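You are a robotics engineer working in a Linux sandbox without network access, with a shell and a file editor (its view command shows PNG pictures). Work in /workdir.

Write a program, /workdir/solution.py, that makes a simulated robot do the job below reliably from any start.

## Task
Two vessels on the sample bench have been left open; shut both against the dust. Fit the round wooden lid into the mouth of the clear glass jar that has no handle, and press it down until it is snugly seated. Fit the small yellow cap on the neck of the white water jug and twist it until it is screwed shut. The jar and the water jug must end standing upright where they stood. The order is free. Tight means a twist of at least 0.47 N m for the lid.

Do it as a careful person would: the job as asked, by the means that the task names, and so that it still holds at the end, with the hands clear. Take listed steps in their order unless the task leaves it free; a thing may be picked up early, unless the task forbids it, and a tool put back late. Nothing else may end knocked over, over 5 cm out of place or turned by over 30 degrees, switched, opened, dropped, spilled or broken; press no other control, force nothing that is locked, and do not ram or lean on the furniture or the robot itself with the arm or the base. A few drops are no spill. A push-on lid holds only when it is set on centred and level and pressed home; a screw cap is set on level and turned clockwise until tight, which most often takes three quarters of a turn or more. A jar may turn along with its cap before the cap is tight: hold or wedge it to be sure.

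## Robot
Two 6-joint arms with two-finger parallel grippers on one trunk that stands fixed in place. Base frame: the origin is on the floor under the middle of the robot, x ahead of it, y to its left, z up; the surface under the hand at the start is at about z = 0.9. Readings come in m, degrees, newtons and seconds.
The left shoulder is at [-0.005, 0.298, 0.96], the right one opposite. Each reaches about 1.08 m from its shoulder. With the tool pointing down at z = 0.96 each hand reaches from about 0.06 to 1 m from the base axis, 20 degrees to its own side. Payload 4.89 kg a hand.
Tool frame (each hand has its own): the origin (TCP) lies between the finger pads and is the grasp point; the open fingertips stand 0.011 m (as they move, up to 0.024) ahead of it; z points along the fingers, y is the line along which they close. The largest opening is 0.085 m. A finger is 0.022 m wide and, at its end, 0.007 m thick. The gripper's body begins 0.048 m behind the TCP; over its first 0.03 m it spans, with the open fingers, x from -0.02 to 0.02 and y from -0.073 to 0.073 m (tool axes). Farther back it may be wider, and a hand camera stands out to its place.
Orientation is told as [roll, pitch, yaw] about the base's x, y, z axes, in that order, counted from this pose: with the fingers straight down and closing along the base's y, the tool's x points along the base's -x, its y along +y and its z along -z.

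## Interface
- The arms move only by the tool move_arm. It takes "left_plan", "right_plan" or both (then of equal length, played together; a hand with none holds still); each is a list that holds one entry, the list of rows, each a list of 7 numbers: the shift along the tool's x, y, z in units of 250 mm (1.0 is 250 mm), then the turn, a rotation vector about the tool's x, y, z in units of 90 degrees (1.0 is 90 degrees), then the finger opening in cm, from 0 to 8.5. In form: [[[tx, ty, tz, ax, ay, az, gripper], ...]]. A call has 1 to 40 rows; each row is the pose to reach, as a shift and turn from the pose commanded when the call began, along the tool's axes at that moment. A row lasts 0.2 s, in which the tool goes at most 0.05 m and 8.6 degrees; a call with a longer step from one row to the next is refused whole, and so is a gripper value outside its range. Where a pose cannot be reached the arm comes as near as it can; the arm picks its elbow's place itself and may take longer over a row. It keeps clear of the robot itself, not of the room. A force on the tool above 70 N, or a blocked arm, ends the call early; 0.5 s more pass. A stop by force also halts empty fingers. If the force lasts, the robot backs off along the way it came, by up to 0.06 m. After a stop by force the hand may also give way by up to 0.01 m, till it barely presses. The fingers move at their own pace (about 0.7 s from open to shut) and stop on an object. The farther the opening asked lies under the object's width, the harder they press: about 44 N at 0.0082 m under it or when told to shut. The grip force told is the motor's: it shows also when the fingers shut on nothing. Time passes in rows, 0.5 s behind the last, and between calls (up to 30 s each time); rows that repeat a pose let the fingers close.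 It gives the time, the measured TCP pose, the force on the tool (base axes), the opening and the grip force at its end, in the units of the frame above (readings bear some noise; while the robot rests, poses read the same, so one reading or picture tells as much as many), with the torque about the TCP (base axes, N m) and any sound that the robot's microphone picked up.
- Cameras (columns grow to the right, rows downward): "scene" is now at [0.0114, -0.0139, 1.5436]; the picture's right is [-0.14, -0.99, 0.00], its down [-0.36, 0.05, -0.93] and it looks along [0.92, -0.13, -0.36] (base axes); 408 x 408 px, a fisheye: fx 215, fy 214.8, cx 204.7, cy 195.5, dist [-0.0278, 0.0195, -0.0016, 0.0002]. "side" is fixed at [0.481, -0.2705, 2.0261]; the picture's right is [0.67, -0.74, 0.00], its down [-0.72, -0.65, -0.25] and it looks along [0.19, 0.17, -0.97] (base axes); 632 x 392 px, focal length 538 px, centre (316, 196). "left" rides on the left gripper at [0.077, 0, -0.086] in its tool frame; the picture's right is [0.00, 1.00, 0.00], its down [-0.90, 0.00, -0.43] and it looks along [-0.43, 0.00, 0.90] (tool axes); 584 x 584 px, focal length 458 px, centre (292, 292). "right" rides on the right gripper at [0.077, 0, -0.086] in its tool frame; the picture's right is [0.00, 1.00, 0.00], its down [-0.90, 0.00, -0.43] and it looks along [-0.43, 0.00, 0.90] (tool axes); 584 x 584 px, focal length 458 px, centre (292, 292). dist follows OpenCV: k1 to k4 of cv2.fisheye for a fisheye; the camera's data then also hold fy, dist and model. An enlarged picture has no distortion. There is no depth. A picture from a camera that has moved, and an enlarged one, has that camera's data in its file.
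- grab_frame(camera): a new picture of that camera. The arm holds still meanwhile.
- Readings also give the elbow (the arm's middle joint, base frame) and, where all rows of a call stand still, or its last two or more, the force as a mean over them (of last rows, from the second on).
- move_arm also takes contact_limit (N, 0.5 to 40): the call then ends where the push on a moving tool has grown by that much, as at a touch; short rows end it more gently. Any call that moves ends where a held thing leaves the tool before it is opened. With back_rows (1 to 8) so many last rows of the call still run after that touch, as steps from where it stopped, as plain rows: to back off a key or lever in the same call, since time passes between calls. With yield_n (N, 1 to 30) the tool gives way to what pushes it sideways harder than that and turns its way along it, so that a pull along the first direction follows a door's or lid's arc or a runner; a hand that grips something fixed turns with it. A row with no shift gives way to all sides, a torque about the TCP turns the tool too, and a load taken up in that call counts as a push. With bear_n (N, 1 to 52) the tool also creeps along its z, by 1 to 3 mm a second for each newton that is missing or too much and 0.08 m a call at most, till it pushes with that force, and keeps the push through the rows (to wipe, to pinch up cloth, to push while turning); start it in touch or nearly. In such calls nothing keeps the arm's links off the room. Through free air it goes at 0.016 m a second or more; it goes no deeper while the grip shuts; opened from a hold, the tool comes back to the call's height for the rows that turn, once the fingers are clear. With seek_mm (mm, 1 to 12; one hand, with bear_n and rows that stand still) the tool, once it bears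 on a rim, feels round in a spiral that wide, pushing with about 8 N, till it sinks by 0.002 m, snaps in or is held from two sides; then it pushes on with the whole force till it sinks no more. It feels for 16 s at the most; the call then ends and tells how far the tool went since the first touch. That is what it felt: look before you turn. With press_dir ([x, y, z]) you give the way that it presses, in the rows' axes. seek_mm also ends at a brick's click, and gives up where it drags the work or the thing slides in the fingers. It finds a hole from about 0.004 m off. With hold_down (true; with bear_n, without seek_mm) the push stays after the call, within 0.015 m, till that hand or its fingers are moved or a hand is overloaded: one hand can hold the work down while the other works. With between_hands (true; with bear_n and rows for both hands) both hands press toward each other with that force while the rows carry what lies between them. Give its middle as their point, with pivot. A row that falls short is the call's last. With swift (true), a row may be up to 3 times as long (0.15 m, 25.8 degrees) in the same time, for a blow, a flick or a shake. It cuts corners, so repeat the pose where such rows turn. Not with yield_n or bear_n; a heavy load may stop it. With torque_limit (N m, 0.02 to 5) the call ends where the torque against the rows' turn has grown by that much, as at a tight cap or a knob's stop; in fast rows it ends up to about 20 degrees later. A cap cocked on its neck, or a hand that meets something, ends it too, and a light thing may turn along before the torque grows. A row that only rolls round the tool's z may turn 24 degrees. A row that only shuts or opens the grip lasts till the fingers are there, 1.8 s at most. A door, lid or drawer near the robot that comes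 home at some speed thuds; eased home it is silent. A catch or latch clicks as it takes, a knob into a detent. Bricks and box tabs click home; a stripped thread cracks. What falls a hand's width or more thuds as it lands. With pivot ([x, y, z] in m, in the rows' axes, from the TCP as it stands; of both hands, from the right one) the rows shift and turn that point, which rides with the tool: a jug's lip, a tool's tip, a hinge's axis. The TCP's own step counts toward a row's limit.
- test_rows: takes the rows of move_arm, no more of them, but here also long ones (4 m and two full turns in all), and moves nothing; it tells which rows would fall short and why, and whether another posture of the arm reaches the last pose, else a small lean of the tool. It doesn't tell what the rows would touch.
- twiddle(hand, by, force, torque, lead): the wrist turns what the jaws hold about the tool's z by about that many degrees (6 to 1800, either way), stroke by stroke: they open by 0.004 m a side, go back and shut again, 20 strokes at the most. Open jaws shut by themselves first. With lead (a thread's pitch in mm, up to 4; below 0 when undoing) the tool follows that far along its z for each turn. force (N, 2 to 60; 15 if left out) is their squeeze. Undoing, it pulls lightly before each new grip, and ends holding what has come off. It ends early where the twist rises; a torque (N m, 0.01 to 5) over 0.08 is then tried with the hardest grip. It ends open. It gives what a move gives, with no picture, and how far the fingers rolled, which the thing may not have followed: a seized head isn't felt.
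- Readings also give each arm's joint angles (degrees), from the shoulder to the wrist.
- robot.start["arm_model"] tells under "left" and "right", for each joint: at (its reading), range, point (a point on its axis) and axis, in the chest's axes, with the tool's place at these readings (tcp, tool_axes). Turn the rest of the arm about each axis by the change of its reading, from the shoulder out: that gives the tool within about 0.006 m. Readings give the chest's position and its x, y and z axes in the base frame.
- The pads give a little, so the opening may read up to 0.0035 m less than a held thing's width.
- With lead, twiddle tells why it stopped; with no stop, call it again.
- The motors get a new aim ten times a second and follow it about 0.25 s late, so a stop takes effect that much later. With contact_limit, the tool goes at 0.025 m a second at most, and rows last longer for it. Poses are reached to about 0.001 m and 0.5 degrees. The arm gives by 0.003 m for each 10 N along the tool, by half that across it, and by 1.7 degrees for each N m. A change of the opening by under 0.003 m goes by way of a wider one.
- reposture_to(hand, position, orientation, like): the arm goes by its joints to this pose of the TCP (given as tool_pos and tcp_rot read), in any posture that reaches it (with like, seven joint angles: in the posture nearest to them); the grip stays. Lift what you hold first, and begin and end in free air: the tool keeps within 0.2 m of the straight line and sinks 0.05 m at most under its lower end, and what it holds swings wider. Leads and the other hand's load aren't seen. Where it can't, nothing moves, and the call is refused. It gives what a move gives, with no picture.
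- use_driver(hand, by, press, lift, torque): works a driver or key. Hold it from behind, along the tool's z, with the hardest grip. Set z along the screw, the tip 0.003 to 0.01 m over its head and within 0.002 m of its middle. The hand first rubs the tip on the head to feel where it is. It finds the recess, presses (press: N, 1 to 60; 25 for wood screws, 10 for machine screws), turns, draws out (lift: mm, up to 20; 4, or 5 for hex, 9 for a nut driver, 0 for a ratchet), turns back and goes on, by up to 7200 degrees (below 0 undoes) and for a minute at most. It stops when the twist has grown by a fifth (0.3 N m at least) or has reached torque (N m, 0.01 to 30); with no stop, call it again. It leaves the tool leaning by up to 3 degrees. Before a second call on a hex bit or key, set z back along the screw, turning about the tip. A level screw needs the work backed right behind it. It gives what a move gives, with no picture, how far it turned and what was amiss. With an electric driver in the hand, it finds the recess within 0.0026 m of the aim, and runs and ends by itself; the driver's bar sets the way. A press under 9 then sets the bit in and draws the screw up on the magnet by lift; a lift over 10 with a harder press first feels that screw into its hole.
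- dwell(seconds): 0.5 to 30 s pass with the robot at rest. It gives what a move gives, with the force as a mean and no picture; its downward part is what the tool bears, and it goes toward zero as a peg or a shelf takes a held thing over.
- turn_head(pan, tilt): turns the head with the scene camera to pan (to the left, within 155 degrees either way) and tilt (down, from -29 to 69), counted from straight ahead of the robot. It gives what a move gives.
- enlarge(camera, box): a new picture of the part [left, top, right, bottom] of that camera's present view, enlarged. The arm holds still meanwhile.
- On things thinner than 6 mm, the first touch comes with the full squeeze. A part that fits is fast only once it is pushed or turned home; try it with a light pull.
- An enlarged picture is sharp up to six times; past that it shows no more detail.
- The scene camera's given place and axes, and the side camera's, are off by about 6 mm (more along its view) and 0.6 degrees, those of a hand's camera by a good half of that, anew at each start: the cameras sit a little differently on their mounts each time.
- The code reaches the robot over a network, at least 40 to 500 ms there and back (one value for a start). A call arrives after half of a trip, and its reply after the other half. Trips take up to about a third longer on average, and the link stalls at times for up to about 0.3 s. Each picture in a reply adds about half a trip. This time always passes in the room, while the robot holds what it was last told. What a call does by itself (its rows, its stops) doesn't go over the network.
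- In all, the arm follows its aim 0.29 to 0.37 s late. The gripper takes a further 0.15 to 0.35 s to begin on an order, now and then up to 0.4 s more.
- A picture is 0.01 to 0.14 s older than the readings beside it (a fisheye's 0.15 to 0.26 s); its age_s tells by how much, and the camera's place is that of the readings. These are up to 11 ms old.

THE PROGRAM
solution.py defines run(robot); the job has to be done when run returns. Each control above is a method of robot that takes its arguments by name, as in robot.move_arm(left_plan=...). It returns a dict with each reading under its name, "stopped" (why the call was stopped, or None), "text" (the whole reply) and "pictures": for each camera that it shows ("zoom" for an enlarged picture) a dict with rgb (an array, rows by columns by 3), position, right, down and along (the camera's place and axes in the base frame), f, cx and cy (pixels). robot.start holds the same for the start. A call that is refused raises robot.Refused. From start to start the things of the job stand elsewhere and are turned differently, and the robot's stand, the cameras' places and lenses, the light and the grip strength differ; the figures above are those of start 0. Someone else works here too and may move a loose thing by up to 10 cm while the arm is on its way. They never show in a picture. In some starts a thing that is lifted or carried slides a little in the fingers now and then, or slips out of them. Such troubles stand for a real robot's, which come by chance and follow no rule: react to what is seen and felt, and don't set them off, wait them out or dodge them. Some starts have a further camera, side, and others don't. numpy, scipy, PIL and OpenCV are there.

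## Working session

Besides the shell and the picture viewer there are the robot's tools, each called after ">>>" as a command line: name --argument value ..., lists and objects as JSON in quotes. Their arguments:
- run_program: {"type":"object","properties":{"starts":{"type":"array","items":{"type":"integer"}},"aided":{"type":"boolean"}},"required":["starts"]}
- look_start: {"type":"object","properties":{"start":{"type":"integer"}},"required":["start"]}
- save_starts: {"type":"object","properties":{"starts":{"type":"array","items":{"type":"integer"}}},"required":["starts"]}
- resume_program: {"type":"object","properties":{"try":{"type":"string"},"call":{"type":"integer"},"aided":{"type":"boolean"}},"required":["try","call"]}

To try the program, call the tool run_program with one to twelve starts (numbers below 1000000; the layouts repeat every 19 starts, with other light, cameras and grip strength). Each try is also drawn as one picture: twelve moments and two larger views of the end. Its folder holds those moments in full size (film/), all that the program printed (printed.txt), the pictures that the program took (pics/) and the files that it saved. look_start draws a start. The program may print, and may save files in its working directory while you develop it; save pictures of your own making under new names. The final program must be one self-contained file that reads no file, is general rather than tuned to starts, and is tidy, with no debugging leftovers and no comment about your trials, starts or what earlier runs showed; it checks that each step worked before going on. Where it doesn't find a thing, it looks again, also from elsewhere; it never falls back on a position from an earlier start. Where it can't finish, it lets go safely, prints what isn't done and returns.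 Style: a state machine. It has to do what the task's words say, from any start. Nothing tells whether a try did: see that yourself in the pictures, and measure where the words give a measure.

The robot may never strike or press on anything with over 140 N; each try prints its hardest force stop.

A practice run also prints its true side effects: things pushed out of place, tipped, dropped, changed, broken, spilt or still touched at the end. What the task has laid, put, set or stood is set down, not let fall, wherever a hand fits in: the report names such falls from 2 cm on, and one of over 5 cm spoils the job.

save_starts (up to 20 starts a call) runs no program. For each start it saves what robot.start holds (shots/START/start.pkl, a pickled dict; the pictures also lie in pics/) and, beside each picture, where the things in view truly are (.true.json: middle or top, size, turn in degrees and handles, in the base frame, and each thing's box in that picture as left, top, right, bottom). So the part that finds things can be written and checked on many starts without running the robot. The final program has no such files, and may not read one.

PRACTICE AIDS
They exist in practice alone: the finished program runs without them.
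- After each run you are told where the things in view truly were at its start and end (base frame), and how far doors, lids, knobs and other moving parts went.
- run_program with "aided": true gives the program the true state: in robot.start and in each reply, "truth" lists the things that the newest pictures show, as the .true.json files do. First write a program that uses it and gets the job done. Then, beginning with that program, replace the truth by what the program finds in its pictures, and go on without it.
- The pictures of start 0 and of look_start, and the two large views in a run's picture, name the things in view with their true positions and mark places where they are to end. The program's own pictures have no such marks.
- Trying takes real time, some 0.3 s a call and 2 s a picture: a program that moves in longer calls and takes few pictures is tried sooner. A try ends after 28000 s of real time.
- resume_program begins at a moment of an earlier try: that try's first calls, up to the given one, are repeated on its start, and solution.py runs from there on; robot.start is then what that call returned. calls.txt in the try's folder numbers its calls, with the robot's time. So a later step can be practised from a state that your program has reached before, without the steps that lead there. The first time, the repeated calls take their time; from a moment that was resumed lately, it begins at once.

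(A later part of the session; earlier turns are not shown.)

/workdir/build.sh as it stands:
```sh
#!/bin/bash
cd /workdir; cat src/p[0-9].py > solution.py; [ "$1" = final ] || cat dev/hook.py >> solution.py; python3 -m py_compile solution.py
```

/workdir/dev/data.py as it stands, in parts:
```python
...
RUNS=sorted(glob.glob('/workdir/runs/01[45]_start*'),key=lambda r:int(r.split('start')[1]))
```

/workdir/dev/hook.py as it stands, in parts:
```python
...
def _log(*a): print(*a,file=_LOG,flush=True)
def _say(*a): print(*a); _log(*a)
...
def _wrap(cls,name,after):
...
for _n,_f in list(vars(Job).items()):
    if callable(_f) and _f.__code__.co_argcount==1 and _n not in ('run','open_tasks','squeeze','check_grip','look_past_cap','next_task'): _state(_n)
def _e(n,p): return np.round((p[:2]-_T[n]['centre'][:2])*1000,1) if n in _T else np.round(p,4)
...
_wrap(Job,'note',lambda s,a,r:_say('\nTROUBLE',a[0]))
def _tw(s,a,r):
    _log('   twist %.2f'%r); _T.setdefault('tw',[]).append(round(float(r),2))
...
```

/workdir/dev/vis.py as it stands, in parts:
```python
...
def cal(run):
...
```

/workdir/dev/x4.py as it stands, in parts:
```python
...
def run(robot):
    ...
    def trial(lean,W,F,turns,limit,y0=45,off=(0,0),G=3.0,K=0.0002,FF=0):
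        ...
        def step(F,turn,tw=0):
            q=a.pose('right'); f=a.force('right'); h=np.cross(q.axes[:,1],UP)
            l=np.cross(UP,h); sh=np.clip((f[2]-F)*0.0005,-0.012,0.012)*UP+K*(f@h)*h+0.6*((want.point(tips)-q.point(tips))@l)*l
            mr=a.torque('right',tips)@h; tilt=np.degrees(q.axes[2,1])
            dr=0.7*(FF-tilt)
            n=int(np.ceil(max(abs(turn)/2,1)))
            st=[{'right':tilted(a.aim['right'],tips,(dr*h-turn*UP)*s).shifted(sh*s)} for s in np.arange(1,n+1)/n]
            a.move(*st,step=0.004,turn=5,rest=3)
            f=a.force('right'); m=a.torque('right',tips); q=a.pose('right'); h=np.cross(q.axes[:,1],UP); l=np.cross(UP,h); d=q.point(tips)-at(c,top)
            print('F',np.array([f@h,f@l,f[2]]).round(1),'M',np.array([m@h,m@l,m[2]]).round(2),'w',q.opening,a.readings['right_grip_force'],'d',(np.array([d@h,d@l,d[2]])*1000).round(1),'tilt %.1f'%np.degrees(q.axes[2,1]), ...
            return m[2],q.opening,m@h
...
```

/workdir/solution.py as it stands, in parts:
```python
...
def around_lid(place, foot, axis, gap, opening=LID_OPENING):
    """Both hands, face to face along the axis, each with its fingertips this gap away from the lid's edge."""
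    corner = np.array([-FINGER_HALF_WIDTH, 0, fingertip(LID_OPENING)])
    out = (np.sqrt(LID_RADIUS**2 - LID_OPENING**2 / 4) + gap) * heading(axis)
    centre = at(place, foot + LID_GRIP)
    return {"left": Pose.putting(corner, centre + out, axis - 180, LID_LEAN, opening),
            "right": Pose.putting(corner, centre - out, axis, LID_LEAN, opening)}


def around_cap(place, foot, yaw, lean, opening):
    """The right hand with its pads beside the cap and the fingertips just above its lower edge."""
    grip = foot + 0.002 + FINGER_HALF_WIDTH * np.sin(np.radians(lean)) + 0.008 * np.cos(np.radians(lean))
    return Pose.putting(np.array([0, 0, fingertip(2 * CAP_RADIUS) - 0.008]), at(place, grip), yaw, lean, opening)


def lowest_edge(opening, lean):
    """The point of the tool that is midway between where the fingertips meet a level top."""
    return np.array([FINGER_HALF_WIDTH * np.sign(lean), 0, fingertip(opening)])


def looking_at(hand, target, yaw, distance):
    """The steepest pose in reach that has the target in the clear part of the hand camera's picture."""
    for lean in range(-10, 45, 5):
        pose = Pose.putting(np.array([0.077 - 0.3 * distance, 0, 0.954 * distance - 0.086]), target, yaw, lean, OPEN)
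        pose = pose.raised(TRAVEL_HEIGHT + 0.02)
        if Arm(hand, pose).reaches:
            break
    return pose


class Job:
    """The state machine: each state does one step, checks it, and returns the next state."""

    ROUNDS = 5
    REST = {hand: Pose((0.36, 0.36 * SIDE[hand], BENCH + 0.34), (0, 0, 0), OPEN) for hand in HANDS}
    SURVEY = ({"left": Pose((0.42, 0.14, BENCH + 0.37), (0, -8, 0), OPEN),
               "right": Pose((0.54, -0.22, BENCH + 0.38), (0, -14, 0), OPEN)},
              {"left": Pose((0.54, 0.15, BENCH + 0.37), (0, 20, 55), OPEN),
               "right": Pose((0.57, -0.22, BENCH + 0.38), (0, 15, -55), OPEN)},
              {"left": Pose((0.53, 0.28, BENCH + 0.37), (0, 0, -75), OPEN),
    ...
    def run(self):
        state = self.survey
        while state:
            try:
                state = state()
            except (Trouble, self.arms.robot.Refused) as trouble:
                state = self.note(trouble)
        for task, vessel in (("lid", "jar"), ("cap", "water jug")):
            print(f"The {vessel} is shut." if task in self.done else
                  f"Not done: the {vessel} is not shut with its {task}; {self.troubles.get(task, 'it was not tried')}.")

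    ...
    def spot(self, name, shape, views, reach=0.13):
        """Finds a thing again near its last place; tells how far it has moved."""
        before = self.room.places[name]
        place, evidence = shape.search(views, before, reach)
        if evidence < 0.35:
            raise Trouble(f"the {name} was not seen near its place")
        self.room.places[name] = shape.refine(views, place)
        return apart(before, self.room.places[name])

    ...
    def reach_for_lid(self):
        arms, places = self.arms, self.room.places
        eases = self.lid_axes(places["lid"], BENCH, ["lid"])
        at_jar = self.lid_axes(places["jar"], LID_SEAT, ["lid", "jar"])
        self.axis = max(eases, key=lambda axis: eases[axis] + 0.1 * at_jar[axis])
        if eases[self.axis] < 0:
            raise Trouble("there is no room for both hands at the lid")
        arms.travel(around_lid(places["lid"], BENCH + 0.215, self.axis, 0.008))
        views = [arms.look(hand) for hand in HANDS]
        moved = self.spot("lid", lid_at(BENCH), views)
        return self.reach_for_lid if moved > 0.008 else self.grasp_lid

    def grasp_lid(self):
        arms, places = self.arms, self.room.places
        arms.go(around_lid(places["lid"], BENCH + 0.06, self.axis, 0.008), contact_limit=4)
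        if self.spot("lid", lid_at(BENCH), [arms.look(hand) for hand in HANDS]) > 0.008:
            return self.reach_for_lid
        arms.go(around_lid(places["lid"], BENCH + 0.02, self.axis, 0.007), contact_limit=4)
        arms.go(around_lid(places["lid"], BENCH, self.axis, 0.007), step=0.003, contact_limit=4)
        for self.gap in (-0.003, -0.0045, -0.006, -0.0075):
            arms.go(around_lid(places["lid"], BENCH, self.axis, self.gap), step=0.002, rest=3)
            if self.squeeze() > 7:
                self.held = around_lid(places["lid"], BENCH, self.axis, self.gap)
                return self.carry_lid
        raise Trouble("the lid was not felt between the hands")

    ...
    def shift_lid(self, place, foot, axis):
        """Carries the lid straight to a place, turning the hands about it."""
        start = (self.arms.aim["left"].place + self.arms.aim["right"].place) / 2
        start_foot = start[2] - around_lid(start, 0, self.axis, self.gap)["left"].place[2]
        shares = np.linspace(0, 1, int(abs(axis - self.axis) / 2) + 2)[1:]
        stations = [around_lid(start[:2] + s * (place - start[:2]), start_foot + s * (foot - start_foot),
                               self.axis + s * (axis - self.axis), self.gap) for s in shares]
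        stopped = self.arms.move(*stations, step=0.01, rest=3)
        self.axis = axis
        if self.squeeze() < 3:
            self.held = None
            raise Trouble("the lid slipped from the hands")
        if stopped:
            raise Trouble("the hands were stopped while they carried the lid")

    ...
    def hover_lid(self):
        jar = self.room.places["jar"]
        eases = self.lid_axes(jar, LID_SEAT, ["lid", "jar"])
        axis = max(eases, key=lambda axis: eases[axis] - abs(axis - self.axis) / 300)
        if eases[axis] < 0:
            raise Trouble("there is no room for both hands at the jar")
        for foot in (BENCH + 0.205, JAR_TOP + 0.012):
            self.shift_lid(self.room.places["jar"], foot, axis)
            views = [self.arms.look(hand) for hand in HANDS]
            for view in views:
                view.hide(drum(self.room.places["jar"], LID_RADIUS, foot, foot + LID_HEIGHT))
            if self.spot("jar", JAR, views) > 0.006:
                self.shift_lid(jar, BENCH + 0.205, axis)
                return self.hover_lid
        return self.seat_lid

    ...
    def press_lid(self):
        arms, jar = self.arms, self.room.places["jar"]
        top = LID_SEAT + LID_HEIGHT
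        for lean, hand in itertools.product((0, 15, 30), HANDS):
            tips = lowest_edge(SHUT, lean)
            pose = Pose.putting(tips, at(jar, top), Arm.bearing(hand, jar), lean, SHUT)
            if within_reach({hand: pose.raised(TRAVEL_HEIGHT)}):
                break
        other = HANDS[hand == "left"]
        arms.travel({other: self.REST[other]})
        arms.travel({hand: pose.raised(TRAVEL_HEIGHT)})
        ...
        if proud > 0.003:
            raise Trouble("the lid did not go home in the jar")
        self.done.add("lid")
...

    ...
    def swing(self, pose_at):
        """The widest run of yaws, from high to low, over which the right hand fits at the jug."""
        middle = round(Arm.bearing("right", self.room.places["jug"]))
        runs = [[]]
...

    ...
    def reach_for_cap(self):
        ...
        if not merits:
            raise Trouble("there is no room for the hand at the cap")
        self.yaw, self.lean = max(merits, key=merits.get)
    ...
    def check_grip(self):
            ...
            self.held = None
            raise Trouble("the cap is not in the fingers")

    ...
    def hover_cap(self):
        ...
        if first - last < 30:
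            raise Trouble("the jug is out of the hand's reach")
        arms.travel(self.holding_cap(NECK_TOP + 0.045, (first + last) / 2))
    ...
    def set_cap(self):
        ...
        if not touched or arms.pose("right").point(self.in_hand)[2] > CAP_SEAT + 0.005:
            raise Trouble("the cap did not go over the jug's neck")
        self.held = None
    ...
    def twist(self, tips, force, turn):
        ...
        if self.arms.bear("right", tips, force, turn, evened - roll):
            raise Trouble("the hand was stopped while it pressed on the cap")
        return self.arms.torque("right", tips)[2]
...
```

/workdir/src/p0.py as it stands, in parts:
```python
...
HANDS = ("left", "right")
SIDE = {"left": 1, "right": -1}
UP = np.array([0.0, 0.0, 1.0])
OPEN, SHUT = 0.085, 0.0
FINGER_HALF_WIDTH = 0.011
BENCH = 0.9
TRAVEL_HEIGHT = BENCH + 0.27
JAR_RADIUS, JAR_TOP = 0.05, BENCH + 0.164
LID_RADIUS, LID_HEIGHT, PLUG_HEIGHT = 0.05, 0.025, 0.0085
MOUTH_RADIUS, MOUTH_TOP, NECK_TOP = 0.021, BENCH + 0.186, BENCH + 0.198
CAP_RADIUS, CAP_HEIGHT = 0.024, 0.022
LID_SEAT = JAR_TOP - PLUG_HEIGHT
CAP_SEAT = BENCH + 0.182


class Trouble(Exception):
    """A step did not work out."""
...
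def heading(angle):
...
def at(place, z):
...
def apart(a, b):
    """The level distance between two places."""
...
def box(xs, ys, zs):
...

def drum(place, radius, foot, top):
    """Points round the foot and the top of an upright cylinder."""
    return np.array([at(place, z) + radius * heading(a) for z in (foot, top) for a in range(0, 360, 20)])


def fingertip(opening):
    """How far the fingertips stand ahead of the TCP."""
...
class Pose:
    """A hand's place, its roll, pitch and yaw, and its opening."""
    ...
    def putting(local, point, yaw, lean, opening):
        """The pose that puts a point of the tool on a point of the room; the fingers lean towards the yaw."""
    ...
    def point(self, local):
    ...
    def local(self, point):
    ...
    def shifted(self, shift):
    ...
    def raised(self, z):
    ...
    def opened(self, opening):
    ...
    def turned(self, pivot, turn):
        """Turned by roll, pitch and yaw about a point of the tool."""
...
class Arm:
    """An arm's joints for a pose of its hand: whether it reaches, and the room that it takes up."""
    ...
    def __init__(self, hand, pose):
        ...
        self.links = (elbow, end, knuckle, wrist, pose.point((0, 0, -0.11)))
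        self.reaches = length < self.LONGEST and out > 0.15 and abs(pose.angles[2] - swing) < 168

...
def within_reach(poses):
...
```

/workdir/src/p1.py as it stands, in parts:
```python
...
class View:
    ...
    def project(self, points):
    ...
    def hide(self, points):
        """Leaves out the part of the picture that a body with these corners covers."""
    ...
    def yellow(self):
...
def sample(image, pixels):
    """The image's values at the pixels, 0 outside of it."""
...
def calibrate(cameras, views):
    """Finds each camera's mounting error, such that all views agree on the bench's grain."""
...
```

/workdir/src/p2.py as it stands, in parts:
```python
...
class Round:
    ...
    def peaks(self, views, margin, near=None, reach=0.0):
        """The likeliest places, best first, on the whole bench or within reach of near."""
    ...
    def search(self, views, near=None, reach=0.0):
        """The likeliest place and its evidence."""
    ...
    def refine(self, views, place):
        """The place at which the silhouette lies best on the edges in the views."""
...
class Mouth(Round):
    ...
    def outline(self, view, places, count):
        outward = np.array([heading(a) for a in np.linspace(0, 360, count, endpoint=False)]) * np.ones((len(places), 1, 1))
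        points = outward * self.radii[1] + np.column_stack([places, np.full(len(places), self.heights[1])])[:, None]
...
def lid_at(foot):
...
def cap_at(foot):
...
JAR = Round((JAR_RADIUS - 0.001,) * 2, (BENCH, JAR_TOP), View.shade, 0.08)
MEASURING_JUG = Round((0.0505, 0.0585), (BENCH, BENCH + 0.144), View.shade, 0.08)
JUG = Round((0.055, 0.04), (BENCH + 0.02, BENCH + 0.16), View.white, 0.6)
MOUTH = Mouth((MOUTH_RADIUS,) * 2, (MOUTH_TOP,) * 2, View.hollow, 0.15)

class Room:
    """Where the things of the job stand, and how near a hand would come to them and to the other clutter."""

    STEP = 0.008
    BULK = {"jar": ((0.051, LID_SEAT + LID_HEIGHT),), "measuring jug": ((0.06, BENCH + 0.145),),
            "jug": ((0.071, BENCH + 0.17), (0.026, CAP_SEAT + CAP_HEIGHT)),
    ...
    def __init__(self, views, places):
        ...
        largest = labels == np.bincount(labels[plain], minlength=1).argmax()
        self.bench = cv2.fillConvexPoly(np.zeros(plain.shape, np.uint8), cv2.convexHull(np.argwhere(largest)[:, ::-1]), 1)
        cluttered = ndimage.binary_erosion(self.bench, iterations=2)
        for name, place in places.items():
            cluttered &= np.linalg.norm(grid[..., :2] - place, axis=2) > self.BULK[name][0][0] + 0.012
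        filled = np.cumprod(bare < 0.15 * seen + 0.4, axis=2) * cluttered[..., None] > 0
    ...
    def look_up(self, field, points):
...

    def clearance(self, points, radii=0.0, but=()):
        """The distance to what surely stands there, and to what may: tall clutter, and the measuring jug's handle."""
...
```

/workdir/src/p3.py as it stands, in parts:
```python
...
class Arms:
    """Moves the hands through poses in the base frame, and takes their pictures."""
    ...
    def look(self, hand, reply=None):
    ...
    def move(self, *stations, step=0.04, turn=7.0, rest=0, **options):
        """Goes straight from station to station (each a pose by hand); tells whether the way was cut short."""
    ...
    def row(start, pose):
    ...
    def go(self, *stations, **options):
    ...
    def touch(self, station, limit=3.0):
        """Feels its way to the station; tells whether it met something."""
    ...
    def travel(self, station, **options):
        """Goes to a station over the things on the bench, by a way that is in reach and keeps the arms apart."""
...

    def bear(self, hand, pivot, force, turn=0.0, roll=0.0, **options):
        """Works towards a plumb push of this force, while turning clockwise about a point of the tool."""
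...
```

View /workdir/v/a.png

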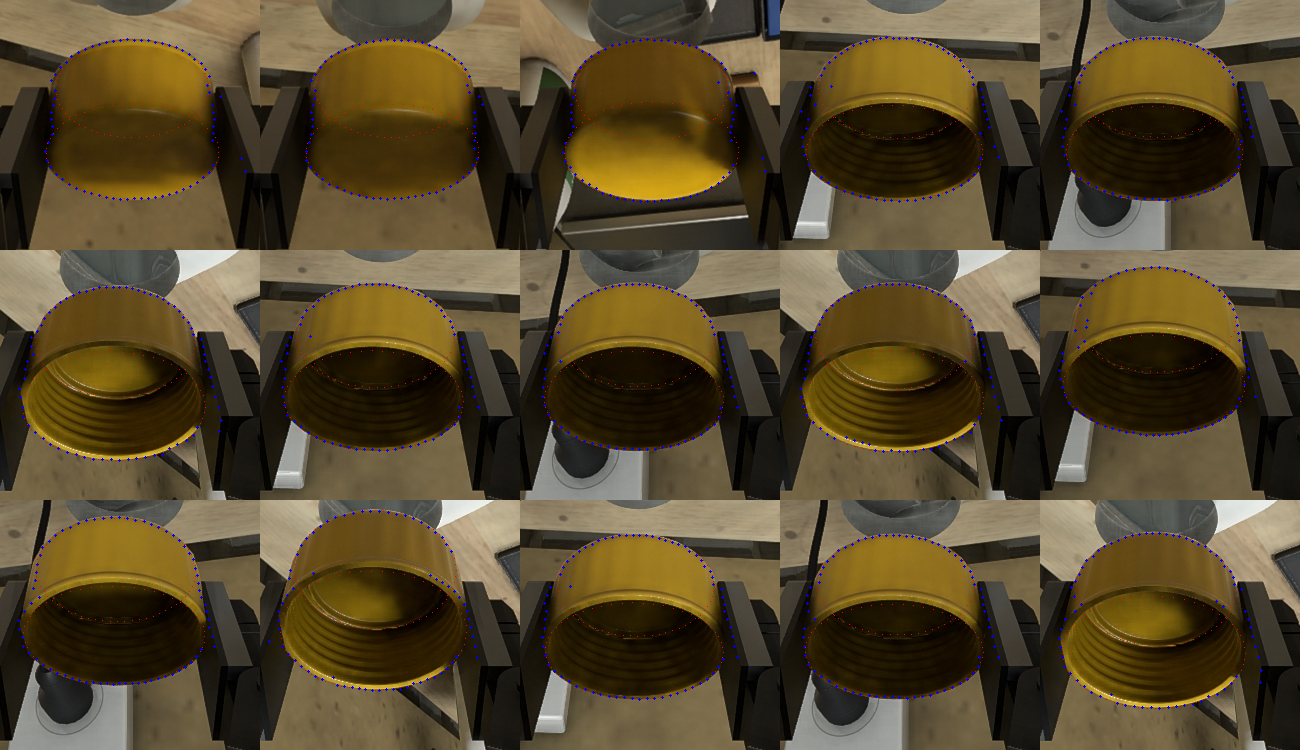

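```bash
cd /workdir; cp -r src src_v1; python3 - <<'E'
import re
def sub(f,a,b):
    s=open(f).read(); assert s.count(a)==1,(f,a,s.count(a)); open(f,'w').write(s.replace(a,b))
sub('src/p0.py','abs(pose.angles[2] - swing) < 168','abs(pose.angles[2] - swing) < 172.5')
sub('src/p0.py','''def drum(place, radius, foot, top):
    """Points round the foot and the top of an upright cylinder."""
    return np.array([at(place, z) + radius * heading(a) for z in (foot, top) for a in range(0, 360, 20)])
''','''def circle(count):
    """Level directions, evenly spread."""
    return np.array([heading(angle) for angle in np.linspace(0, 360, count, endpoint=False)])


def drum(place, radius, foot, top):
    """Points round the foot and the top of an upright cylinder."""
    return np.vstack([at(place, z) + radius * circle(60) for z in (foot, top)])
''')
sub('src/p0.py','''CAP_SEAT = BENCH + 0.182
''','''CAP_SEAT = BENCH + 0.181
''')
sub('src/p2.py','''outward = np.array([heading(a) for a in np.linspace(0, 360, count, endpoint=False)]) * np.ones((len(places), 1, 1))''','''outward = circle(count) * np.ones((len(places), 1, 1))''')
sub('src/p2.py','''

class Room:''','''

class Grip:
    """How the cap sits in the fingers: its foot in the tool's frame, and the hand's lean at which it is level."""

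    BODY = drum((0, 0), CAP_RADIUS - 0.001, 0, CAP_HEIGHT)
    FACE = np.vstack([radius * circle(72) + CAP_HEIGHT * UP for radius in np.arange(0.008, 0.0205, 0.0005)])

    def __init__(self, view, foot):
        """Starts from a view of the gripped cap while its foot still stands at a known point of the bench."""
        self.foot, self.lean = view.pose.local(foot) * [1, 0, 1], -view.pose.angles[1]
        self.seen = self.fit(view, self.fit(view, np.append(self.foot * 1000, self.lean)))
        detail = cv2.GaussianBlur(view.light, (0, 0), 1.2) - cv2.GaussianBlur(view.light, (0, 0), 3)
        self.upside_down = np.percentile(abs(sample(detail, self.pixels(view, self.seen, self.FACE))), 75) > 0.03
        view.camera.place[1] -= self.seen[1] / 1000
        self.seen[1] = 0

    @staticmethod
    def pixels(view, state, points):
        """Where points of the cap show, for a state of its foot (in mm) and the lean."""
        return view.project(view.pose.point(Pose.putting(state[:3] / 1000, np.zeros(3), 0, state[3], SHUT).local(points)))

    def fit(self, view, guess):
        """The state at which the cap's silhouette lies best on the edge of the yellow."""
        ways, outline = circle(72)[:, :2], self.pixels(view, guess, self.BODY)
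        middle = outline.mean(axis=0)
        radii = ((outline - middle) @ ways.T).max(axis=0)[:, None] + np.arange(-30, 30)
        rays = middle + radii[..., None] * ways[:, None]
        rise = ndimage.gaussian_filter1d(sample(np.clip(view.warm - view.red, 0, 1), rays), 1.5, axis=1, order=1)
        edge = rays[np.arange(len(rays)), rise.argmin(axis=1)]

        def misfit(state):
            outside = edge @ ways.T - (self.pixels(view, state, self.BODY) @ ways.T).max(axis=0)
            return np.append(outside.max(axis=1), (state - guess) / (3, 3, 3, 5))

        return least_squares(misfit, guess, loss="cauchy", f_scale=1.5).x

    def follow(self, view):
        """Takes in how far the cap has slid, and leaves the cap out of the view."""
        before, self.seen = self.seen, self.fit(view, self.seen)
        self.foot = self.foot + (self.seen - before)[:3] * [0.001, 0, 0.001]
        self.lean += self.seen[3] - before[3]
        view.hide(view.pose.point(self.holding((0, 0), 0, 0).local(drum((0, 0), CAP_RADIUS, 0, CAP_HEIGHT))))

    def holding(self, place, foot, yaw):
        """The pose that holds the cap level, with its foot at this place and height."""
        return Pose.putting(self.foot, at(place, foot), yaw, self.lean, SHUT)


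class Room:''')
sub('src/p2.py','''        self.bench = cv2.fillConvexPoly(np.zeros(plain.shape, np.uint8), cv2.convexHull(np.argwhere(largest)[:, ::-1]), 1)
        cluttered = ndimage.binary_erosion(self.bench, iterations=2)
''','''        bench = cv2.fillConvexPoly(np.zeros(plain.shape, np.uint8), cv2.convexHull(np.argwhere(largest)[:, ::-1]), 1)
        self.to_edge = ndimage.distance_transform_edt(np.pad(bench, 1))[1:-1, 1:-1] * self.STEP
        cluttered = self.to_edge > 2.5 * self.STEP
''')
sub('src/p2.py','''    def clearance(self, points, radii''','''    def inland(self, place):
        """How far a place lies from the bench's edge."""
        return self.look_up(self.to_edge, at(place, BENCH)[None])[0]

    def clearance(self, points, radii''')
s=open('src/p3.py').read()
s=s[:s.index('    def bear(')]+'''    def adjust(self, hand, pivot, shift, turn=(0, 0, 0), rate=5.0):
        """A small shift and a small turn about a point of the tool, after which the hand rests."""
        pose = self.aim[hand].turned(pivot, turn).shifted(np.clip(shift, -0.012, 0.012))
        return self.move({hand: pose}, step=0.004, turn=rate, rest=3)

    def bear(self, hand, pivot, force, turn=0.0):
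        """Works towards a plumb push of this force, while turning clockwise about a point of the tool."""
        return self.adjust(hand, pivot, (self.force(hand) - force * UP) * self.GIVE, (0, 0, -turn))

    def unload(self, hand):
        for _ in range(6):
            if self.force(hand)[2] > 4:
                self.bear(hand, np.zeros(3), max(self.force(hand)[2] - 20, 0))

    def feel_in(self, hand):
        """Lets the robot feel round a rim, bearing straight down, till what the hand holds sinks over it."""
        aim = self.aim[hand]
        self.readings = self.robot.move_arm(**{hand + "_plan": [[self.row(aim, aim)] * 3]}, bear_n=8, seek_mm=7,
                                            press_dir=[float(value) for value in -UP @ aim.axes])
        self.aim[hand] = self.pose(hand).opened(aim.opening)

    def set_opening(self, hands, opening):
        self.move({hand: self.aim[hand].opened(opening) for hand in hands}, rest=3)
'''
open('src/p3.py','w').write(s)
E
cat > src/p4.py <<'E'


# ---------------------------------------------------------------- the job

LID_OPENING, LID_LEAN, LID_GRIP, LID_SQUEEZE = 0.05, 12, 0.017, 12
CAP_OPENING = 0.064
RUN_DOWN_FORCE, SNUG = 18, 0.17
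TWIST_FORCE, TIGHT = 62, 0.57
TIPPING_LEANS = (-55, 35)


def around_lid(place, foot, axis, gap):
    """Both hands, face to face along the axis, each with its fingertips this gap away from the lid's edge."""
    corner = np.array([-FINGER_HALF_WIDTH, 0, fingertip(LID_OPENING)])
    out = (np.sqrt(LID_RADIUS**2 - LID_OPENING**2 / 4) + gap) * heading(axis)
    centre = at(place, foot + LID_GRIP)
    return {"left": Pose.putting(corner, centre + out, axis - 180, LID_LEAN, LID_OPENING),
            "right": Pose.putting(corner, centre - out, axis, LID_LEAN, LID_OPENING)}


def around_cap(place, foot, yaw, lean, opening=CAP_OPENING):
    """The right hand with its pads beside the cap and the fingertips just above its lower edge."""
    grip = foot + 0.003 + FINGER_HALF_WIDTH * abs(np.sin(np.radians(lean))) + 0.007 * np.cos(np.radians(lean))
    return Pose.putting(np.array([0, 0, fingertip(2 * CAP_RADIUS) - 0.007]), at(place, grip), yaw, lean, opening)


def lowest_edge(opening, lean):
    """The point of the tool that is midway between where the fingertips meet a level top."""
    return np.array([FINGER_HALF_WIDTH * np.sign(lean), 0, fingertip(opening)])


def looking_at(hand, target, yaw, distance):
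    """The steepest pose in reach that has the target in the clear part of the hand camera's picture."""
    for lean in range(-10, 45, 5):
        pose = Pose.putting(np.array([0.077 - 0.3 * distance, 0, 0.954 * distance - 0.086]), target, yaw, lean, OPEN)
        pose = pose.raised(TRAVEL_HEIGHT + 0.02)
        if Arm(hand, pose).reaches:
            break
    return pose


class Job:
    """The state machine: each state does one step, checks it, and returns the next state."""

    ROUNDS, PATIENCE = 6, 6
    VESSEL = {"lid": "jar", "cap": "jug"}
    REST = {hand: Pose((0.36, 0.36 * SIDE[hand], BENCH + 0.34), (0, 0, 0), OPEN) for hand in HANDS}
    SURVEY = ({"left": Pose((0.42, 0.14, BENCH + 0.37), (0, -8, 0), OPEN),
               "right": Pose((0.54, -0.22, BENCH + 0.38), (0, -14, 0), OPEN)},
              {"left": Pose((0.54, 0.15, BENCH + 0.37), (0, 20, 55), OPEN),
               "right": Pose((0.57, -0.22, BENCH + 0.38), (0, 15, -55), OPEN)},
              {"left": Pose((0.53, 0.28, BENCH + 0.37), (0, 0, -75), OPEN),
               "right": Pose((0.6, -0.31, BENCH + 0.37), (0, 0, 75), OPEN)})
    ELSEWHERE = ({"left": (0.5, 0.35), "right": (0.5, -0.1)}, {"left": (0.5, 0.05), "right": (0.55, -0.42)},
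                 {"left": (0.78, 0.15), "right": (0.8, -0.4)}, {"left": (0.65, 0.35), "right": (0.8, -0.1)})

    def __init__(self, robot):
        self.arms = Arms(robot)
        self.views = [self.arms.look(hand, robot.start) for hand in HANDS]
        self.room, self.unvisited = None, []
        self.task, self.patience = "lid", self.PATIENCE
        self.rounds = dict.fromkeys(self.VESSEL, self.ROUNDS)
        self.on_vessel, self.done, self.troubles = set(), set(), {}
        self.resting_place = None
        self.axis = self.gap = None
        self.yaw = self.lean = self.grip = self.grip_force = None
        self.best_twists = []

    def run(self):
        state = self.survey
        while state:
            try:
                state = state()
            except (Trouble, self.arms.robot.Refused) as trouble:
                state = self.note(trouble)
        for task, vessel in self.VESSEL.items():
            print(f"The {vessel} is shut." if task in self.done else
                  f"Not done: the {vessel} is not shut with its {task}; {self.troubles.get(task, 'it was not tried')}.")

    def again(self, state, why):
        """Goes back to an earlier state, so long as this has not happened too often in the round."""
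        self.patience -= 1
        if self.patience < 0:
            raise Trouble(why)
        return state

    def note(self, trouble):
        """A trouble ends the present task's round; the state that clears up after it follows."""
        self.troubles[self.task] = str(trouble)
        self.rounds[self.task] -= 1
        return self.let_go if self.rounds[self.task] > -3 else None

    def open_tasks(self):
        return [task for task, rounds in self.rounds.items() if task not in self.done and rounds > 0]

    def missing(self, task):
        return [name for name in (task, self.VESSEL[task]) if name not in {*self.room.places, *self.on_vessel}]

    def next_task(self):
        if not self.open_tasks():
            return self.retire
        self.task, self.patience = self.open_tasks()[0], self.PATIENCE
        if self.missing(self.task):
            raise Trouble(f"the {self.missing(self.task)[0]} was not found")
        if self.task == "lid":
            return self.press_lid if "lid" in self.on_vessel else self.reach_for_lid
        return self.run_cap_down if "cap" in self.on_vessel else self.reach_for_cap

    def retire(self):
        self.arms.travel(self.REST)

    def let_go(self):
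        """Sets down whatever is held, and lifts the hands clear."""
        if self.resting_place:
            self.set_down()
        for hand in HANDS:
            self.arms.unload(hand)
        if self.arms.aim["right"].opening == SHUT and self.arms.pose("right").opening > 0.01:
            self.arms.set_opening(["right"], CAP_OPENING)
        self.arms.rise(HANDS)
        return self.survey if self.open_tasks() else self.retire

    def set_down(self):
        """Brings what is held to its resting place, lowers it till it touches, and opens the hands."""
        arms, station, self.resting_place = self.arms, self.resting_place, None
        if max(apart(arms.aim[hand].place, pose.place) for hand, pose in station.items()) > 0.015:
            height = max(TRAVEL_HEIGHT - 0.025, *(arms.aim[hand].place[2] for hand in station))
            arms.move({hand: arms.aim[hand].raised(height) for hand in station}, step=0.01)
            if len(station) == 2:
                arms.move(*self.lid_way(self.room.places["lid"], BENCH + 0.205, station["right"].angles[2]), step=0.01)
            else:
                arms.move({hand: pose.raised(height) for hand, pose in station.items()}, step=0.02)
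        if not arms.move({hand: pose.shifted(0.012 * UP) for hand, pose in station.items()}, contact_limit=6):
            arms.touch({hand: pose.shifted(-0.004 * UP) for hand, pose in station.items()})
        arms.set_opening(station, OPEN if len(station) == 2 else CAP_OPENING)

    # ------------------------------------------------------------ looking round

    def survey(self):
        self.views = [] if self.room else self.views
        for station in self.SURVEY:
            self.arms.travel(station)
            self.views += [self.arms.look(hand) for hand in HANDS]
        if not self.room:
            calibrate(list(self.arms.cameras.values()), self.views)
        self.unvisited = list(self.ELSEWHERE)
        return self.find_things

    def look_elsewhere(self):
        self.arms.travel({hand: looking_at(hand, at(place, BENCH), Arm.bearing(hand, np.array(place)), 0.45)
                          for hand, place in self.unvisited.pop(0).items()})
        self.views += [self.arms.look(hand) for hand in HANDS]
        return self.find_things

    def find_things(self):
        found = {}
        for name, shape, least in (("jar", JAR, 0.4), ("measuring jug", MEASURING_JUG, 0.4), ("cap", cap_at(BENCH), 0.25),
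                                   ("lid", lid_at(BENCH), 0.35), ("lid on jar", lid_at(LID_SEAT), 0.35)):
            place, evidence = shape.search(self.views)
            if evidence > least:
                found[name] = (evidence, shape.refine(self.views, place))
        for rivals, distance in ((("lid", "lid on jar"), np.inf), (("jar", "measuring jug"), 0.08)):
            if {*rivals} <= {*found} and apart(*(found[name][1] for name in rivals)) < distance:
                del found[min(rivals, key=lambda name: found[name][0])]
        self.on_vessel = set()
        if "lid on jar" in found:
            found["jar"] = found.pop("lid on jar")
            self.on_vessel.add("lid")
        self.room = Room(self.views, {name: place for name, (_, place) in found.items()})
        self.find_jug()
        if self.unvisited and any(self.missing(task) for task in self.open_tasks()):
            return self.look_elsewhere
        return self.next_task

    def find_jug(self):
        """Looks closely at each white thing in turn, till one has the jug's mouth or the cap on top."""
        self.arms.travel({"left": self.REST["left"]})
        for guess in [place for place in JUG.peaks(self.views, 0.03) if self.room.inland(place) > 0][:4]:
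            close = []
            for aside in (-30, 30):
                yaw = Arm.bearing("right", guess) + aside
                self.arms.travel({"right": looking_at("right", at(guess, MOUTH_TOP - 0.02), yaw, 0.28)})
                close.append(self.arms.look("right"))
            for shape in (cap_at(CAP_SEAT), MOUTH):
                place, evidence = shape.search(close, guess, 0.13)
                if evidence > 0.45:
                    if shape is not MOUTH:
                        self.on_vessel.add("cap")
                        self.room.places.pop("cap", None)
                    self.room = Room(self.views + close, {**self.room.places, "jug": shape.refine(close, place)})
                    return

    def spot(self, name, shape, views):
        """Finds a thing again near its last place; tells how far it has moved."""
        before = self.room.places[name]
        place, evidence = shape.search(views, before, 0.13)
        if evidence < 0.35:
            raise Trouble(f"the {name} was not seen near its place")
        self.room.places[name] = shape.refine(views, place)
        return apart(before, self.room.places[name])

    def still_there(self, name, shape, views):
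        place = self.room.places[name]
        return apart(shape.search(views, place, 0.13)[0], place) < 0.007

    # ------------------------------------------------------------ the lid

    def lid_axes(self, place, foot):
        """The ease of holding the lid at this place and height, by axis."""
        but = ["lid"] if foot == BENCH else ["lid", "jar"]
        return {axis: self.room.ease(around_lid(place, foot, axis, 0.008), but)
                if within_reach(around_lid(place, BENCH + 0.215, axis, 0.008)) else -1.0
                for axis in np.arange(-10, 200, 2.5)}

    def over_lid(self, foot, *places):
        """The hand that best puts its shut fingertips on the lid's middle at these places, the fingertips, its poses."""
        options = []
        for hand, lean, aside in itertools.product(HANDS, (0, 15, 30), range(-90, 91, 15)):
            tips, yaw = lowest_edge(SHUT, lean), Arm.bearing(hand, places[0]) + aside
            poses = [Pose.putting(tips, at(place, foot + LID_HEIGHT), yaw, lean, SHUT) for place in places]
            ease = min(self.room.ease({hand: pose}, ["lid" if foot == BENCH else "jar"]) for pose in poses)
            if ease > 0 and within_reach({hand: poses[0].raised(TRAVEL_HEIGHT)}):
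                options.append((ease - lean / 100 - abs(aside) / 1000, hand, tips, poses))
        if not options:
            raise Trouble("there is no room for a hand over the lid")
        return max(options, key=lambda option: option[0])[1:]

    def hover_alone(self, hand, pose):
        other = HANDS[hand == "left"]
        self.arms.travel({other: self.REST[other]})
        self.arms.travel({hand: pose.raised(TRAVEL_HEIGHT)})

    def touch_top(self, hand, pose):
        """Lowers the fingertips onto a top that should lie at this pose; tells how much higher it lies."""
        self.arms.go({hand: pose.shifted(0.016 * UP)}, contact_limit=4)
        if not self.arms.touch({hand: pose.shifted(-0.01 * UP)}):
            raise Trouble(f"the {self.task} was not felt under the fingertips")
        return self.arms.pose(hand).place[2] - pose.place[2]

    def reach_for_lid(self):
        arms, places = self.arms, self.room.places
        eases, at_jar = self.lid_axes(places["lid"], BENCH), self.lid_axes(places["jar"], LID_SEAT)
        self.axis = max(eases, key=lambda axis: eases[axis] + 0.1 * at_jar[axis])
        if eases[self.axis] < 0.1:
            return self.again(self.slide_lid, "there is no room for both hands at the lid")
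        arms.travel(around_lid(places["lid"], BENCH + 0.215, self.axis, 0.008))
        if self.spot("lid", lid_at(BENCH), [arms.look(hand) for hand in HANDS]) > 0.008:
            return self.again(self.reach_for_lid, "the lid kept moving")
        return self.grasp_lid

    def slide_lid(self):
        """Draws the lid along the bench under one hand's fingertips, to where both hands fit round it."""
        arms, room, lid = self.arms, self.room, self.room.places["lid"]
        targets = []
        for distance, way in itertools.product((0.025, 0.05, 0.08, 0.12), circle(12)):
            path = at(lid, BENCH + 0.012) + np.linspace(0.25, 1, 6)[:, None] * distance * way
            if room.inland(path[-1]) > LID_RADIUS + 0.02 and room.clearance(path, LID_RADIUS, ["lid"])[0] > 0.003:
                targets.append((max(self.lid_axes(path[-1], BENCH).values()), distance, path[-1, :2]))
        ease, _, target = max(targets, key=lambda target: target[0] - 3 * target[1], default=(0, 0, lid))
        if ease < 0.2:
            raise Trouble("there is no room for both hands near the lid")
        hand, tips, (start, end) = self.over_lid(BENCH, lid, target)
        self.hover_alone(hand, start)
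        if self.spot("lid", lid_at(BENCH), [arms.look(hand)]) > 0.008:
            return self.reach_for_lid
        self.touch_top(hand, start)
        arms.bear(hand, tips, 8)
        arms.go({hand: arms.aim[hand].shifted(end.place - start.place)}, step=0.004, contact_limit=14)
        arms.rise([hand])
        self.spot("lid", lid_at(BENCH), [arms.look(hand)])
        return self.reach_for_lid

    def grasp_lid(self):
        arms, lid = self.arms, self.room.places["lid"]
        arms.go(around_lid(lid, BENCH + 0.07, self.axis, 0.008), contact_limit=4)
        if not self.still_there("lid", lid_at(BENCH), [arms.look(hand) for hand in HANDS]):
            arms.rise(HANDS)
            self.spot("lid", lid_at(BENCH), [arms.look(hand) for hand in HANDS])
            return self.again(self.reach_for_lid, "the lid kept moving")
        self.close_on_lid(lid, BENCH, 0.007)
        self.resting_place = around_lid(lid, BENCH, self.axis, self.gap)
        self.shift_lid(lid, BENCH + 0.205, self.axis)
        return self.hover_lid

    def close_on_lid(self, place, foot, gap):
        arms = self.arms
        arms.go(around_lid(place, foot + 0.02, self.axis, gap), contact_limit=4)
        arms.go(around_lid(place, foot, self.axis, gap), step=0.003, contact_limit=4)
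        for self.gap in np.arange(-0.003, -0.0095, -0.001):
            arms.go(around_lid(place, foot, self.axis, self.gap), step=0.002, rest=3)
            if self.squeeze() > LID_SQUEEZE:
                return
        raise Trouble("the lid was not felt between the hands")

    def squeeze(self):
        return (self.arms.force("left") - self.arms.force("right")) @ heading(self.axis) / 2

    def lid_way(self, place, foot, axis):
        """The stations that carry the lid straight to a place, while the hands turn about it."""
        middle = (self.arms.aim["left"].place + self.arms.aim["right"].place) / 2
        start = np.append(middle - UP * around_lid(middle, 0, 0, 0)["left"].place, self.arms.aim["right"].angles[2])
        way = np.linspace(start, (place[0], place[1], foot, axis), int(abs(axis - start[3]) / 2) + 2)[1:]
        return [around_lid((x, y), z, angle, self.gap) for x, y, z, angle in way]

    def shift_lid(self, place, foot, axis):
        stopped = self.arms.move(*self.lid_way(place, foot, axis), step=0.01, rest=3)
        self.axis = axis
        if self.squeeze() < 3:
            self.resting_place = None
            raise Trouble("the lid slipped from the hands")
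        if stopped:
            raise Trouble("the hands were stopped while they carried the lid")

    def jar_axis(self):
        eases = self.lid_axes(self.room.places["jar"], LID_SEAT)
        axis = max(eases, key=lambda axis: eases[axis] - abs(axis - (self.axis or 0)) / 300)
        if eases[axis] < 0:
            raise Trouble("there is no room for both hands at the jar")
        return axis

    def spot_jar_under_lid(self, foot):
        views = [self.arms.look(hand) for hand in HANDS]
        for view in views:
            view.hide(drum(self.room.places["jar"], LID_RADIUS, foot, foot + LID_HEIGHT))
        return self.spot("jar", JAR, views)

    def hover_lid(self):
        axis = self.jar_axis()
        for foot in (BENCH + 0.205, JAR_TOP + 0.012):
            jar = self.room.places["jar"]
            self.shift_lid(jar, foot, axis)
            if self.spot_jar_under_lid(foot) > 0.006:
                self.shift_lid(jar, BENCH + 0.205, axis)
                return self.again(self.hover_lid, "the jar kept moving")
        return self.seat_lid

    def seat_lid(self):
        """Lowers the lid in small steps; wherever it bears on the rim, it is moved away from that side."""
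        arms, jar, foot = self.arms, self.room.places["jar"], JAR_TOP + 0.003
        self.shift_lid(jar, foot, self.axis)
        aim = 2 * jar - np.mean([arms.pose(hand).place[:2] for hand in HANDS], axis=0)
        while foot > LID_SEAT - 0.006 and apart(aim, jar) < 0.012 and self.patience > -10:
            foot -= 0.0015
            self.shift_lid(aim, foot, self.axis)
            if sum(arms.force(hand)[2] for hand in HANDS) < 3:
                continue
            if foot < LID_SEAT + 0.002:
                return self.release_lid
            torque = sum(arms.torque(hand, arms.pose(hand).local(at(aim, foot))) for hand in HANDS)
            bearing = np.cross(UP, torque)[:2]
            foot += 0.003
            self.shift_lid(aim, foot, self.axis)
            aim = aim - 0.0015 * bearing / np.linalg.norm(bearing)
            self.patience -= 1
        self.shift_lid(aim, BENCH + 0.205, self.axis)
        return self.again(self.hover_lid, "the lid did not go into the jar's mouth")

    def release_lid(self):
        self.resting_place = None
        self.arms.set_opening(HANDS, OPEN)
        self.arms.rise(HANDS)
        self.room.places.pop("lid", None)
        self.on_vessel.add("lid")
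        return self.press_lid

    def press_lid(self):
        arms = self.arms
        hand, tips, (pose,) = self.over_lid(LID_SEAT, self.room.places["jar"])
        self.hover_alone(hand, pose)
        if self.spot("jar", lid_at(LID_SEAT), [arms.look(hand)]) > 0.007:
            return self.again(self.press_lid, "the jar kept moving")
        proud = self.touch_top(hand, pose)
        if proud < 0.003:
            for force in (15, 35, 35):
                arms.bear(hand, tips, force)
            proud = arms.pose(hand).place[2] - pose.place[2]
            arms.unload(hand)
        arms.rise([hand])
        if proud > 0.002:
            return self.again(self.centre_lid, "the lid did not go home in the jar")
        self.done.add("lid")
        return self.next_task

    def centre_lid(self):
        """Closes both hands round the jar's middle, so that a lid that has caught on the rim drops in."""
        self.axis = self.jar_axis()
        self.arms.travel(around_lid(self.room.places["jar"], BENCH + 0.215, self.axis, 0.014))
        self.spot_jar_under_lid(JAR_TOP)
        self.close_on_lid(self.room.places["jar"], LID_SEAT + 0.004, 0.014)
        return self.release_lid

    # ------------------------------------------------------------ the cap

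    def swing(self, pose_at):
        """The widest run of yaws, from high to low, over which the right hand fits at the jug."""
        middle = round(Arm.bearing("right", self.room.places["jug"]))
        runs = [[]]
        for yaw in range(middle + 55, middle - 56, -5):
            pose = pose_at(yaw)
            if within_reach({"right": pose.shifted(0.045 * UP)}) and self.room.ease({"right": pose}, ["jug", "cap"]) > 0:
                runs[-1].append(yaw)
            else:
                runs.append([])
        widest = max(runs, key=len) or [middle]
        return widest[0], widest[-1]

    def cap_swing(self, lean):
        return self.swing(lambda yaw: around_cap(self.room.places["jug"], CAP_SEAT, yaw, lean))

    def suits_jug(self, lean):
        return all(np.subtract(*self.cap_swing(lean + slid)) >= 20 for slid in (-6, 6))

    def check_grip(self):
        if abs(self.arms.pose("right").opening - 2 * CAP_RADIUS) > 0.004:
            self.resting_place = None
            raise Trouble("the cap is not in the fingers")

    def close_on_cap(self):
        self.arms.set_opening(["right"], SHUT)
        self.check_grip()
        self.grip_force = self.arms.readings["right_grip_force"]

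    def reach_for_cap(self):
        arms, places = self.arms, self.room.places
        arms.travel({"left": self.REST["left"]})
        arms.travel({"right": looking_at("right", at(places["cap"], BENCH), Arm.bearing("right", places["cap"]), 0.38)})
        self.spot("cap", cap_at(BENCH), [arms.look("right")])
        merits = {}
        for lean in (22, 28, 34, 40, 12, 0, -15):
            merit = 2 * self.suits_jug(lean) - abs(lean - 22) / 60
            for yaw in range(-110, 170, 5):
                pose = around_cap(places["cap"], BENCH, yaw, lean)
                ease = self.room.ease({"right": pose}, ["cap"])
                if ease > 0 and within_reach({"right": pose.raised(TRAVEL_HEIGHT)}):
                    merits[yaw, lean] = merit + ease - abs(yaw - 20) / 600
        if not merits:
            raise Trouble("there is no room for the hand at the cap")
        self.yaw, self.lean = max(merits, key=merits.get)
        return self.grasp_cap

    def grasp_cap(self):
        arms, cap = self.arms, self.room.places["cap"]
        pose = around_cap(cap, BENCH, self.yaw, self.lean)
        arms.travel({"right": pose.raised(TRAVEL_HEIGHT)})
        arms.go({"right": pose.shifted(0.05 * UP)}, contact_limit=4)
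        if not self.still_there("cap", cap_at(BENCH), [arms.look("right")]):
            return self.again(self.reach_for_cap, "the cap kept moving")
        self.lower_round_cap(pose)
        self.grip = Grip(arms.look("right"), at(cap, BENCH))
        self.resting_place = {"right": arms.aim["right"]}
        if self.grip.upside_down or not self.suits_jug(self.lean):
            return self.again(self.park_cap, "the cap could not be taken the right way up")
        return self.hover_cap

    def lower_round_cap(self, pose):
        self.arms.go({"right": pose.shifted(0.026 * UP)}, contact_limit=4)
        self.arms.go({"right": pose}, step=0.003, contact_limit=4)
        self.close_on_cap()

    def park_cap(self):
        """Sets the cap down at the nearest place where the hand can lean either way over it."""
        room, cap = self.room, self.room.places["cap"]
        options = []
        for place in cap + box(*[np.linspace(-0.21, 0.21, 15)] * 2, (0,))[:, :2]:
            if room.inland(place) > 0.06 and room.clearance(at(place, BENCH + 0.03)[None], 0.05, ["cap"])[0] > 0:
                for yaw in range(-60, 130, 20):
                    poses = [around_cap(place, BENCH, yaw, lean) for lean in (*TIPPING_LEANS, -10)]
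                    if all(within_reach({"right": pose.raised(TRAVEL_HEIGHT)}) for pose in poses):
                        ease = min(room.ease({"right": pose}, ["cap"]) for pose in poses)
                        options.append((ease - 2 * apart(place, cap), ease, yaw, place))
        _, ease, self.yaw, place = max(options, key=lambda option: option[0], default=(0, 0, 0, cap))
        if ease <= 0:
            raise Trouble("there is no clear place for the cap")
        if apart(place, cap) > 0.015:
            self.resting_place = {"right": self.grip.holding(place, BENCH, self.yaw)}
            room.places["cap"] = place
        self.set_down()
        return self.turn_cap_over if self.grip.upside_down else self.reach_for_cap

    def turn_cap_over(self):
        """Tips the cap onto its side, takes it afresh, and tips it on by another quarter turn."""
        arms, places = self.arms, self.room.places
        arms.travel({"right": looking_at("right", at(places["cap"], BENCH), self.yaw, 0.38)})
        if self.spot("cap", cap_at(BENCH), [arms.look("right")]) > 0.015:
            return self.reach_for_cap
        back, forward = (around_cap(places["cap"], BENCH, self.yaw, lean, SHUT) for lean in TIPPING_LEANS)

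        def on_side(flat, turn):
            middle = flat.local(at(places["cap"], BENCH + CAP_HEIGHT / 2))
            return flat.turned(middle, (0, turn, 0)).shifted((CAP_RADIUS - CAP_HEIGHT / 2) * UP)

        arms.travel({"right": back.raised(TRAVEL_HEIGHT).opened(CAP_OPENING)})
        arms.go({"right": back.shifted(0.03 * UP).opened(CAP_OPENING)}, contact_limit=4)
        for start, end in ((back, on_side(back, -90)), (on_side(forward, 90), forward)):
            arms.go({"right": start.opened(CAP_OPENING)}, step=0.004, contact_limit=6)
            self.close_on_cap()
            self.resting_place = {"right": end}
            arms.go({"right": start.shifted(0.02 * UP)}, {"right": end.shifted(0.016 * UP)}, step=0.01)
            self.check_grip()
            self.set_down()
        return self.reach_for_cap

    def look_past_cap(self):
        self.check_grip()
        view = self.arms.look("right")
        self.grip.follow(view)
        return view

    def hover_cap(self):
        arms, places = self.arms, self.room.places
        arms.rise(["right"])
        self.look_past_cap()
        first, last = self.cap_swing(self.grip.lean)
        if first == last:
            raise Trouble("the cap cannot be held level over the jug")
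        arms.travel({"right": self.grip.holding(places["jug"], NECK_TOP + 0.045, (first + last) / 2)})
        if self.spot("jug", MOUTH, [self.look_past_cap()]) < 0.012:
            arms.go({"right": self.grip.holding(places["jug"], NECK_TOP + 0.022, (first + last) / 2)})
            if self.spot("jug", MOUTH, [self.look_past_cap()]) < 0.006:
                return self.set_cap
        return self.again(self.hover_cap, "the jug kept moving")

    def set_cap(self):
        arms, places = self.arms, self.room.places

        def foot():
            return arms.pose("right").point(self.grip.foot)

        pose = self.grip.holding(places["jug"], CAP_SEAT, arms.aim["right"].angles[2])
        touched = (arms.move({"right": pose.shifted(0.026 * UP)}, step=0.004, contact_limit=4)
                   or arms.touch({"right": pose.shifted(-0.008 * UP)}))
        if touched and foot()[2] > CAP_SEAT + 0.009:
            arms.feel_in("right")
        self.check_grip()
        if not touched or abs(foot()[2] - CAP_SEAT - 0.002) > 0.007:
            return self.again(self.hover_cap, "the cap did not go over the jug's neck")
        places["jug"], self.resting_place = foot()[:2], None
        del places["cap"]
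        self.on_vessel.add("cap")
        arms.set_opening(["right"], CAP_OPENING)
        return self.run_cap_down

    def over_jug(self, pose):
        """Holds the hand a little above a pose at the cap on the jug; tells whether the cap is still there."""
        arms, above = self.arms, pose.shifted(0.04 * UP)
        if apart(arms.aim["right"].place, pose.place) > 0.03:
            self.hover_alone("right", pose)
        else:
            arms.rise(["right"], above.place[2])
        arms.go({"right": above})
        return self.spot("jug", cap_at(CAP_SEAT), [arms.look("right")]) < 0.008

    def run_cap_down(self):
        """Turns the cap in the grip, stroke by stroke, till it is snug; bearing down keeps the jug from turning."""
        arms, places = self.arms, self.room.places
        lean = max((22, 28, 34, 40), key=lambda lean: np.subtract(*self.cap_swing(lean)) - lean)
        first, last = self.cap_swing(lean)
        if first - last < 30:
            raise Trouble("the jug is out of the hand's reach")
        if not self.over_jug(around_cap(places["jug"], CAP_SEAT, first, lean)):
            return self.again(self.run_cap_down, "the jug kept moving")
        pose = around_cap(places["jug"], CAP_SEAT, first, lean)
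        pivot, steps = pose.local(at(places["jug"], CAP_SEAT)), round((first - last) / 15)
        self.lower_round_cap(pose)
        for _ in range(800 // (first - last)):
            arms.bear("right", pivot, RUN_DOWN_FORCE)
            for _ in range(steps):
                arms.bear("right", pivot, RUN_DOWN_FORCE, (first - last) / steps)
                snug = arms.torque("right", pivot)[2] > SNUG
                if snug:
                    break
            self.check_grip()
            arms.unload("right")
            places["jug"] = arms.pose("right").point(pivot)[:2]
            arms.set_opening(["right"], CAP_OPENING)
            if snug:
                return self.tighten_cap
            arms.go(*({"right": around_cap(places["jug"], CAP_SEAT, yaw, lean)} for yaw in range(last, first + 1, 5)))
            self.close_on_cap()
        raise Trouble("the cap turned without drawing tight")

    def tighten_cap(self):
        """Presses both fingertips on the cap's top, which also pins the jug, and turns till the twist is there."""
        arms, places = self.arms, self.room.places

        def on_top(yaw, lean):
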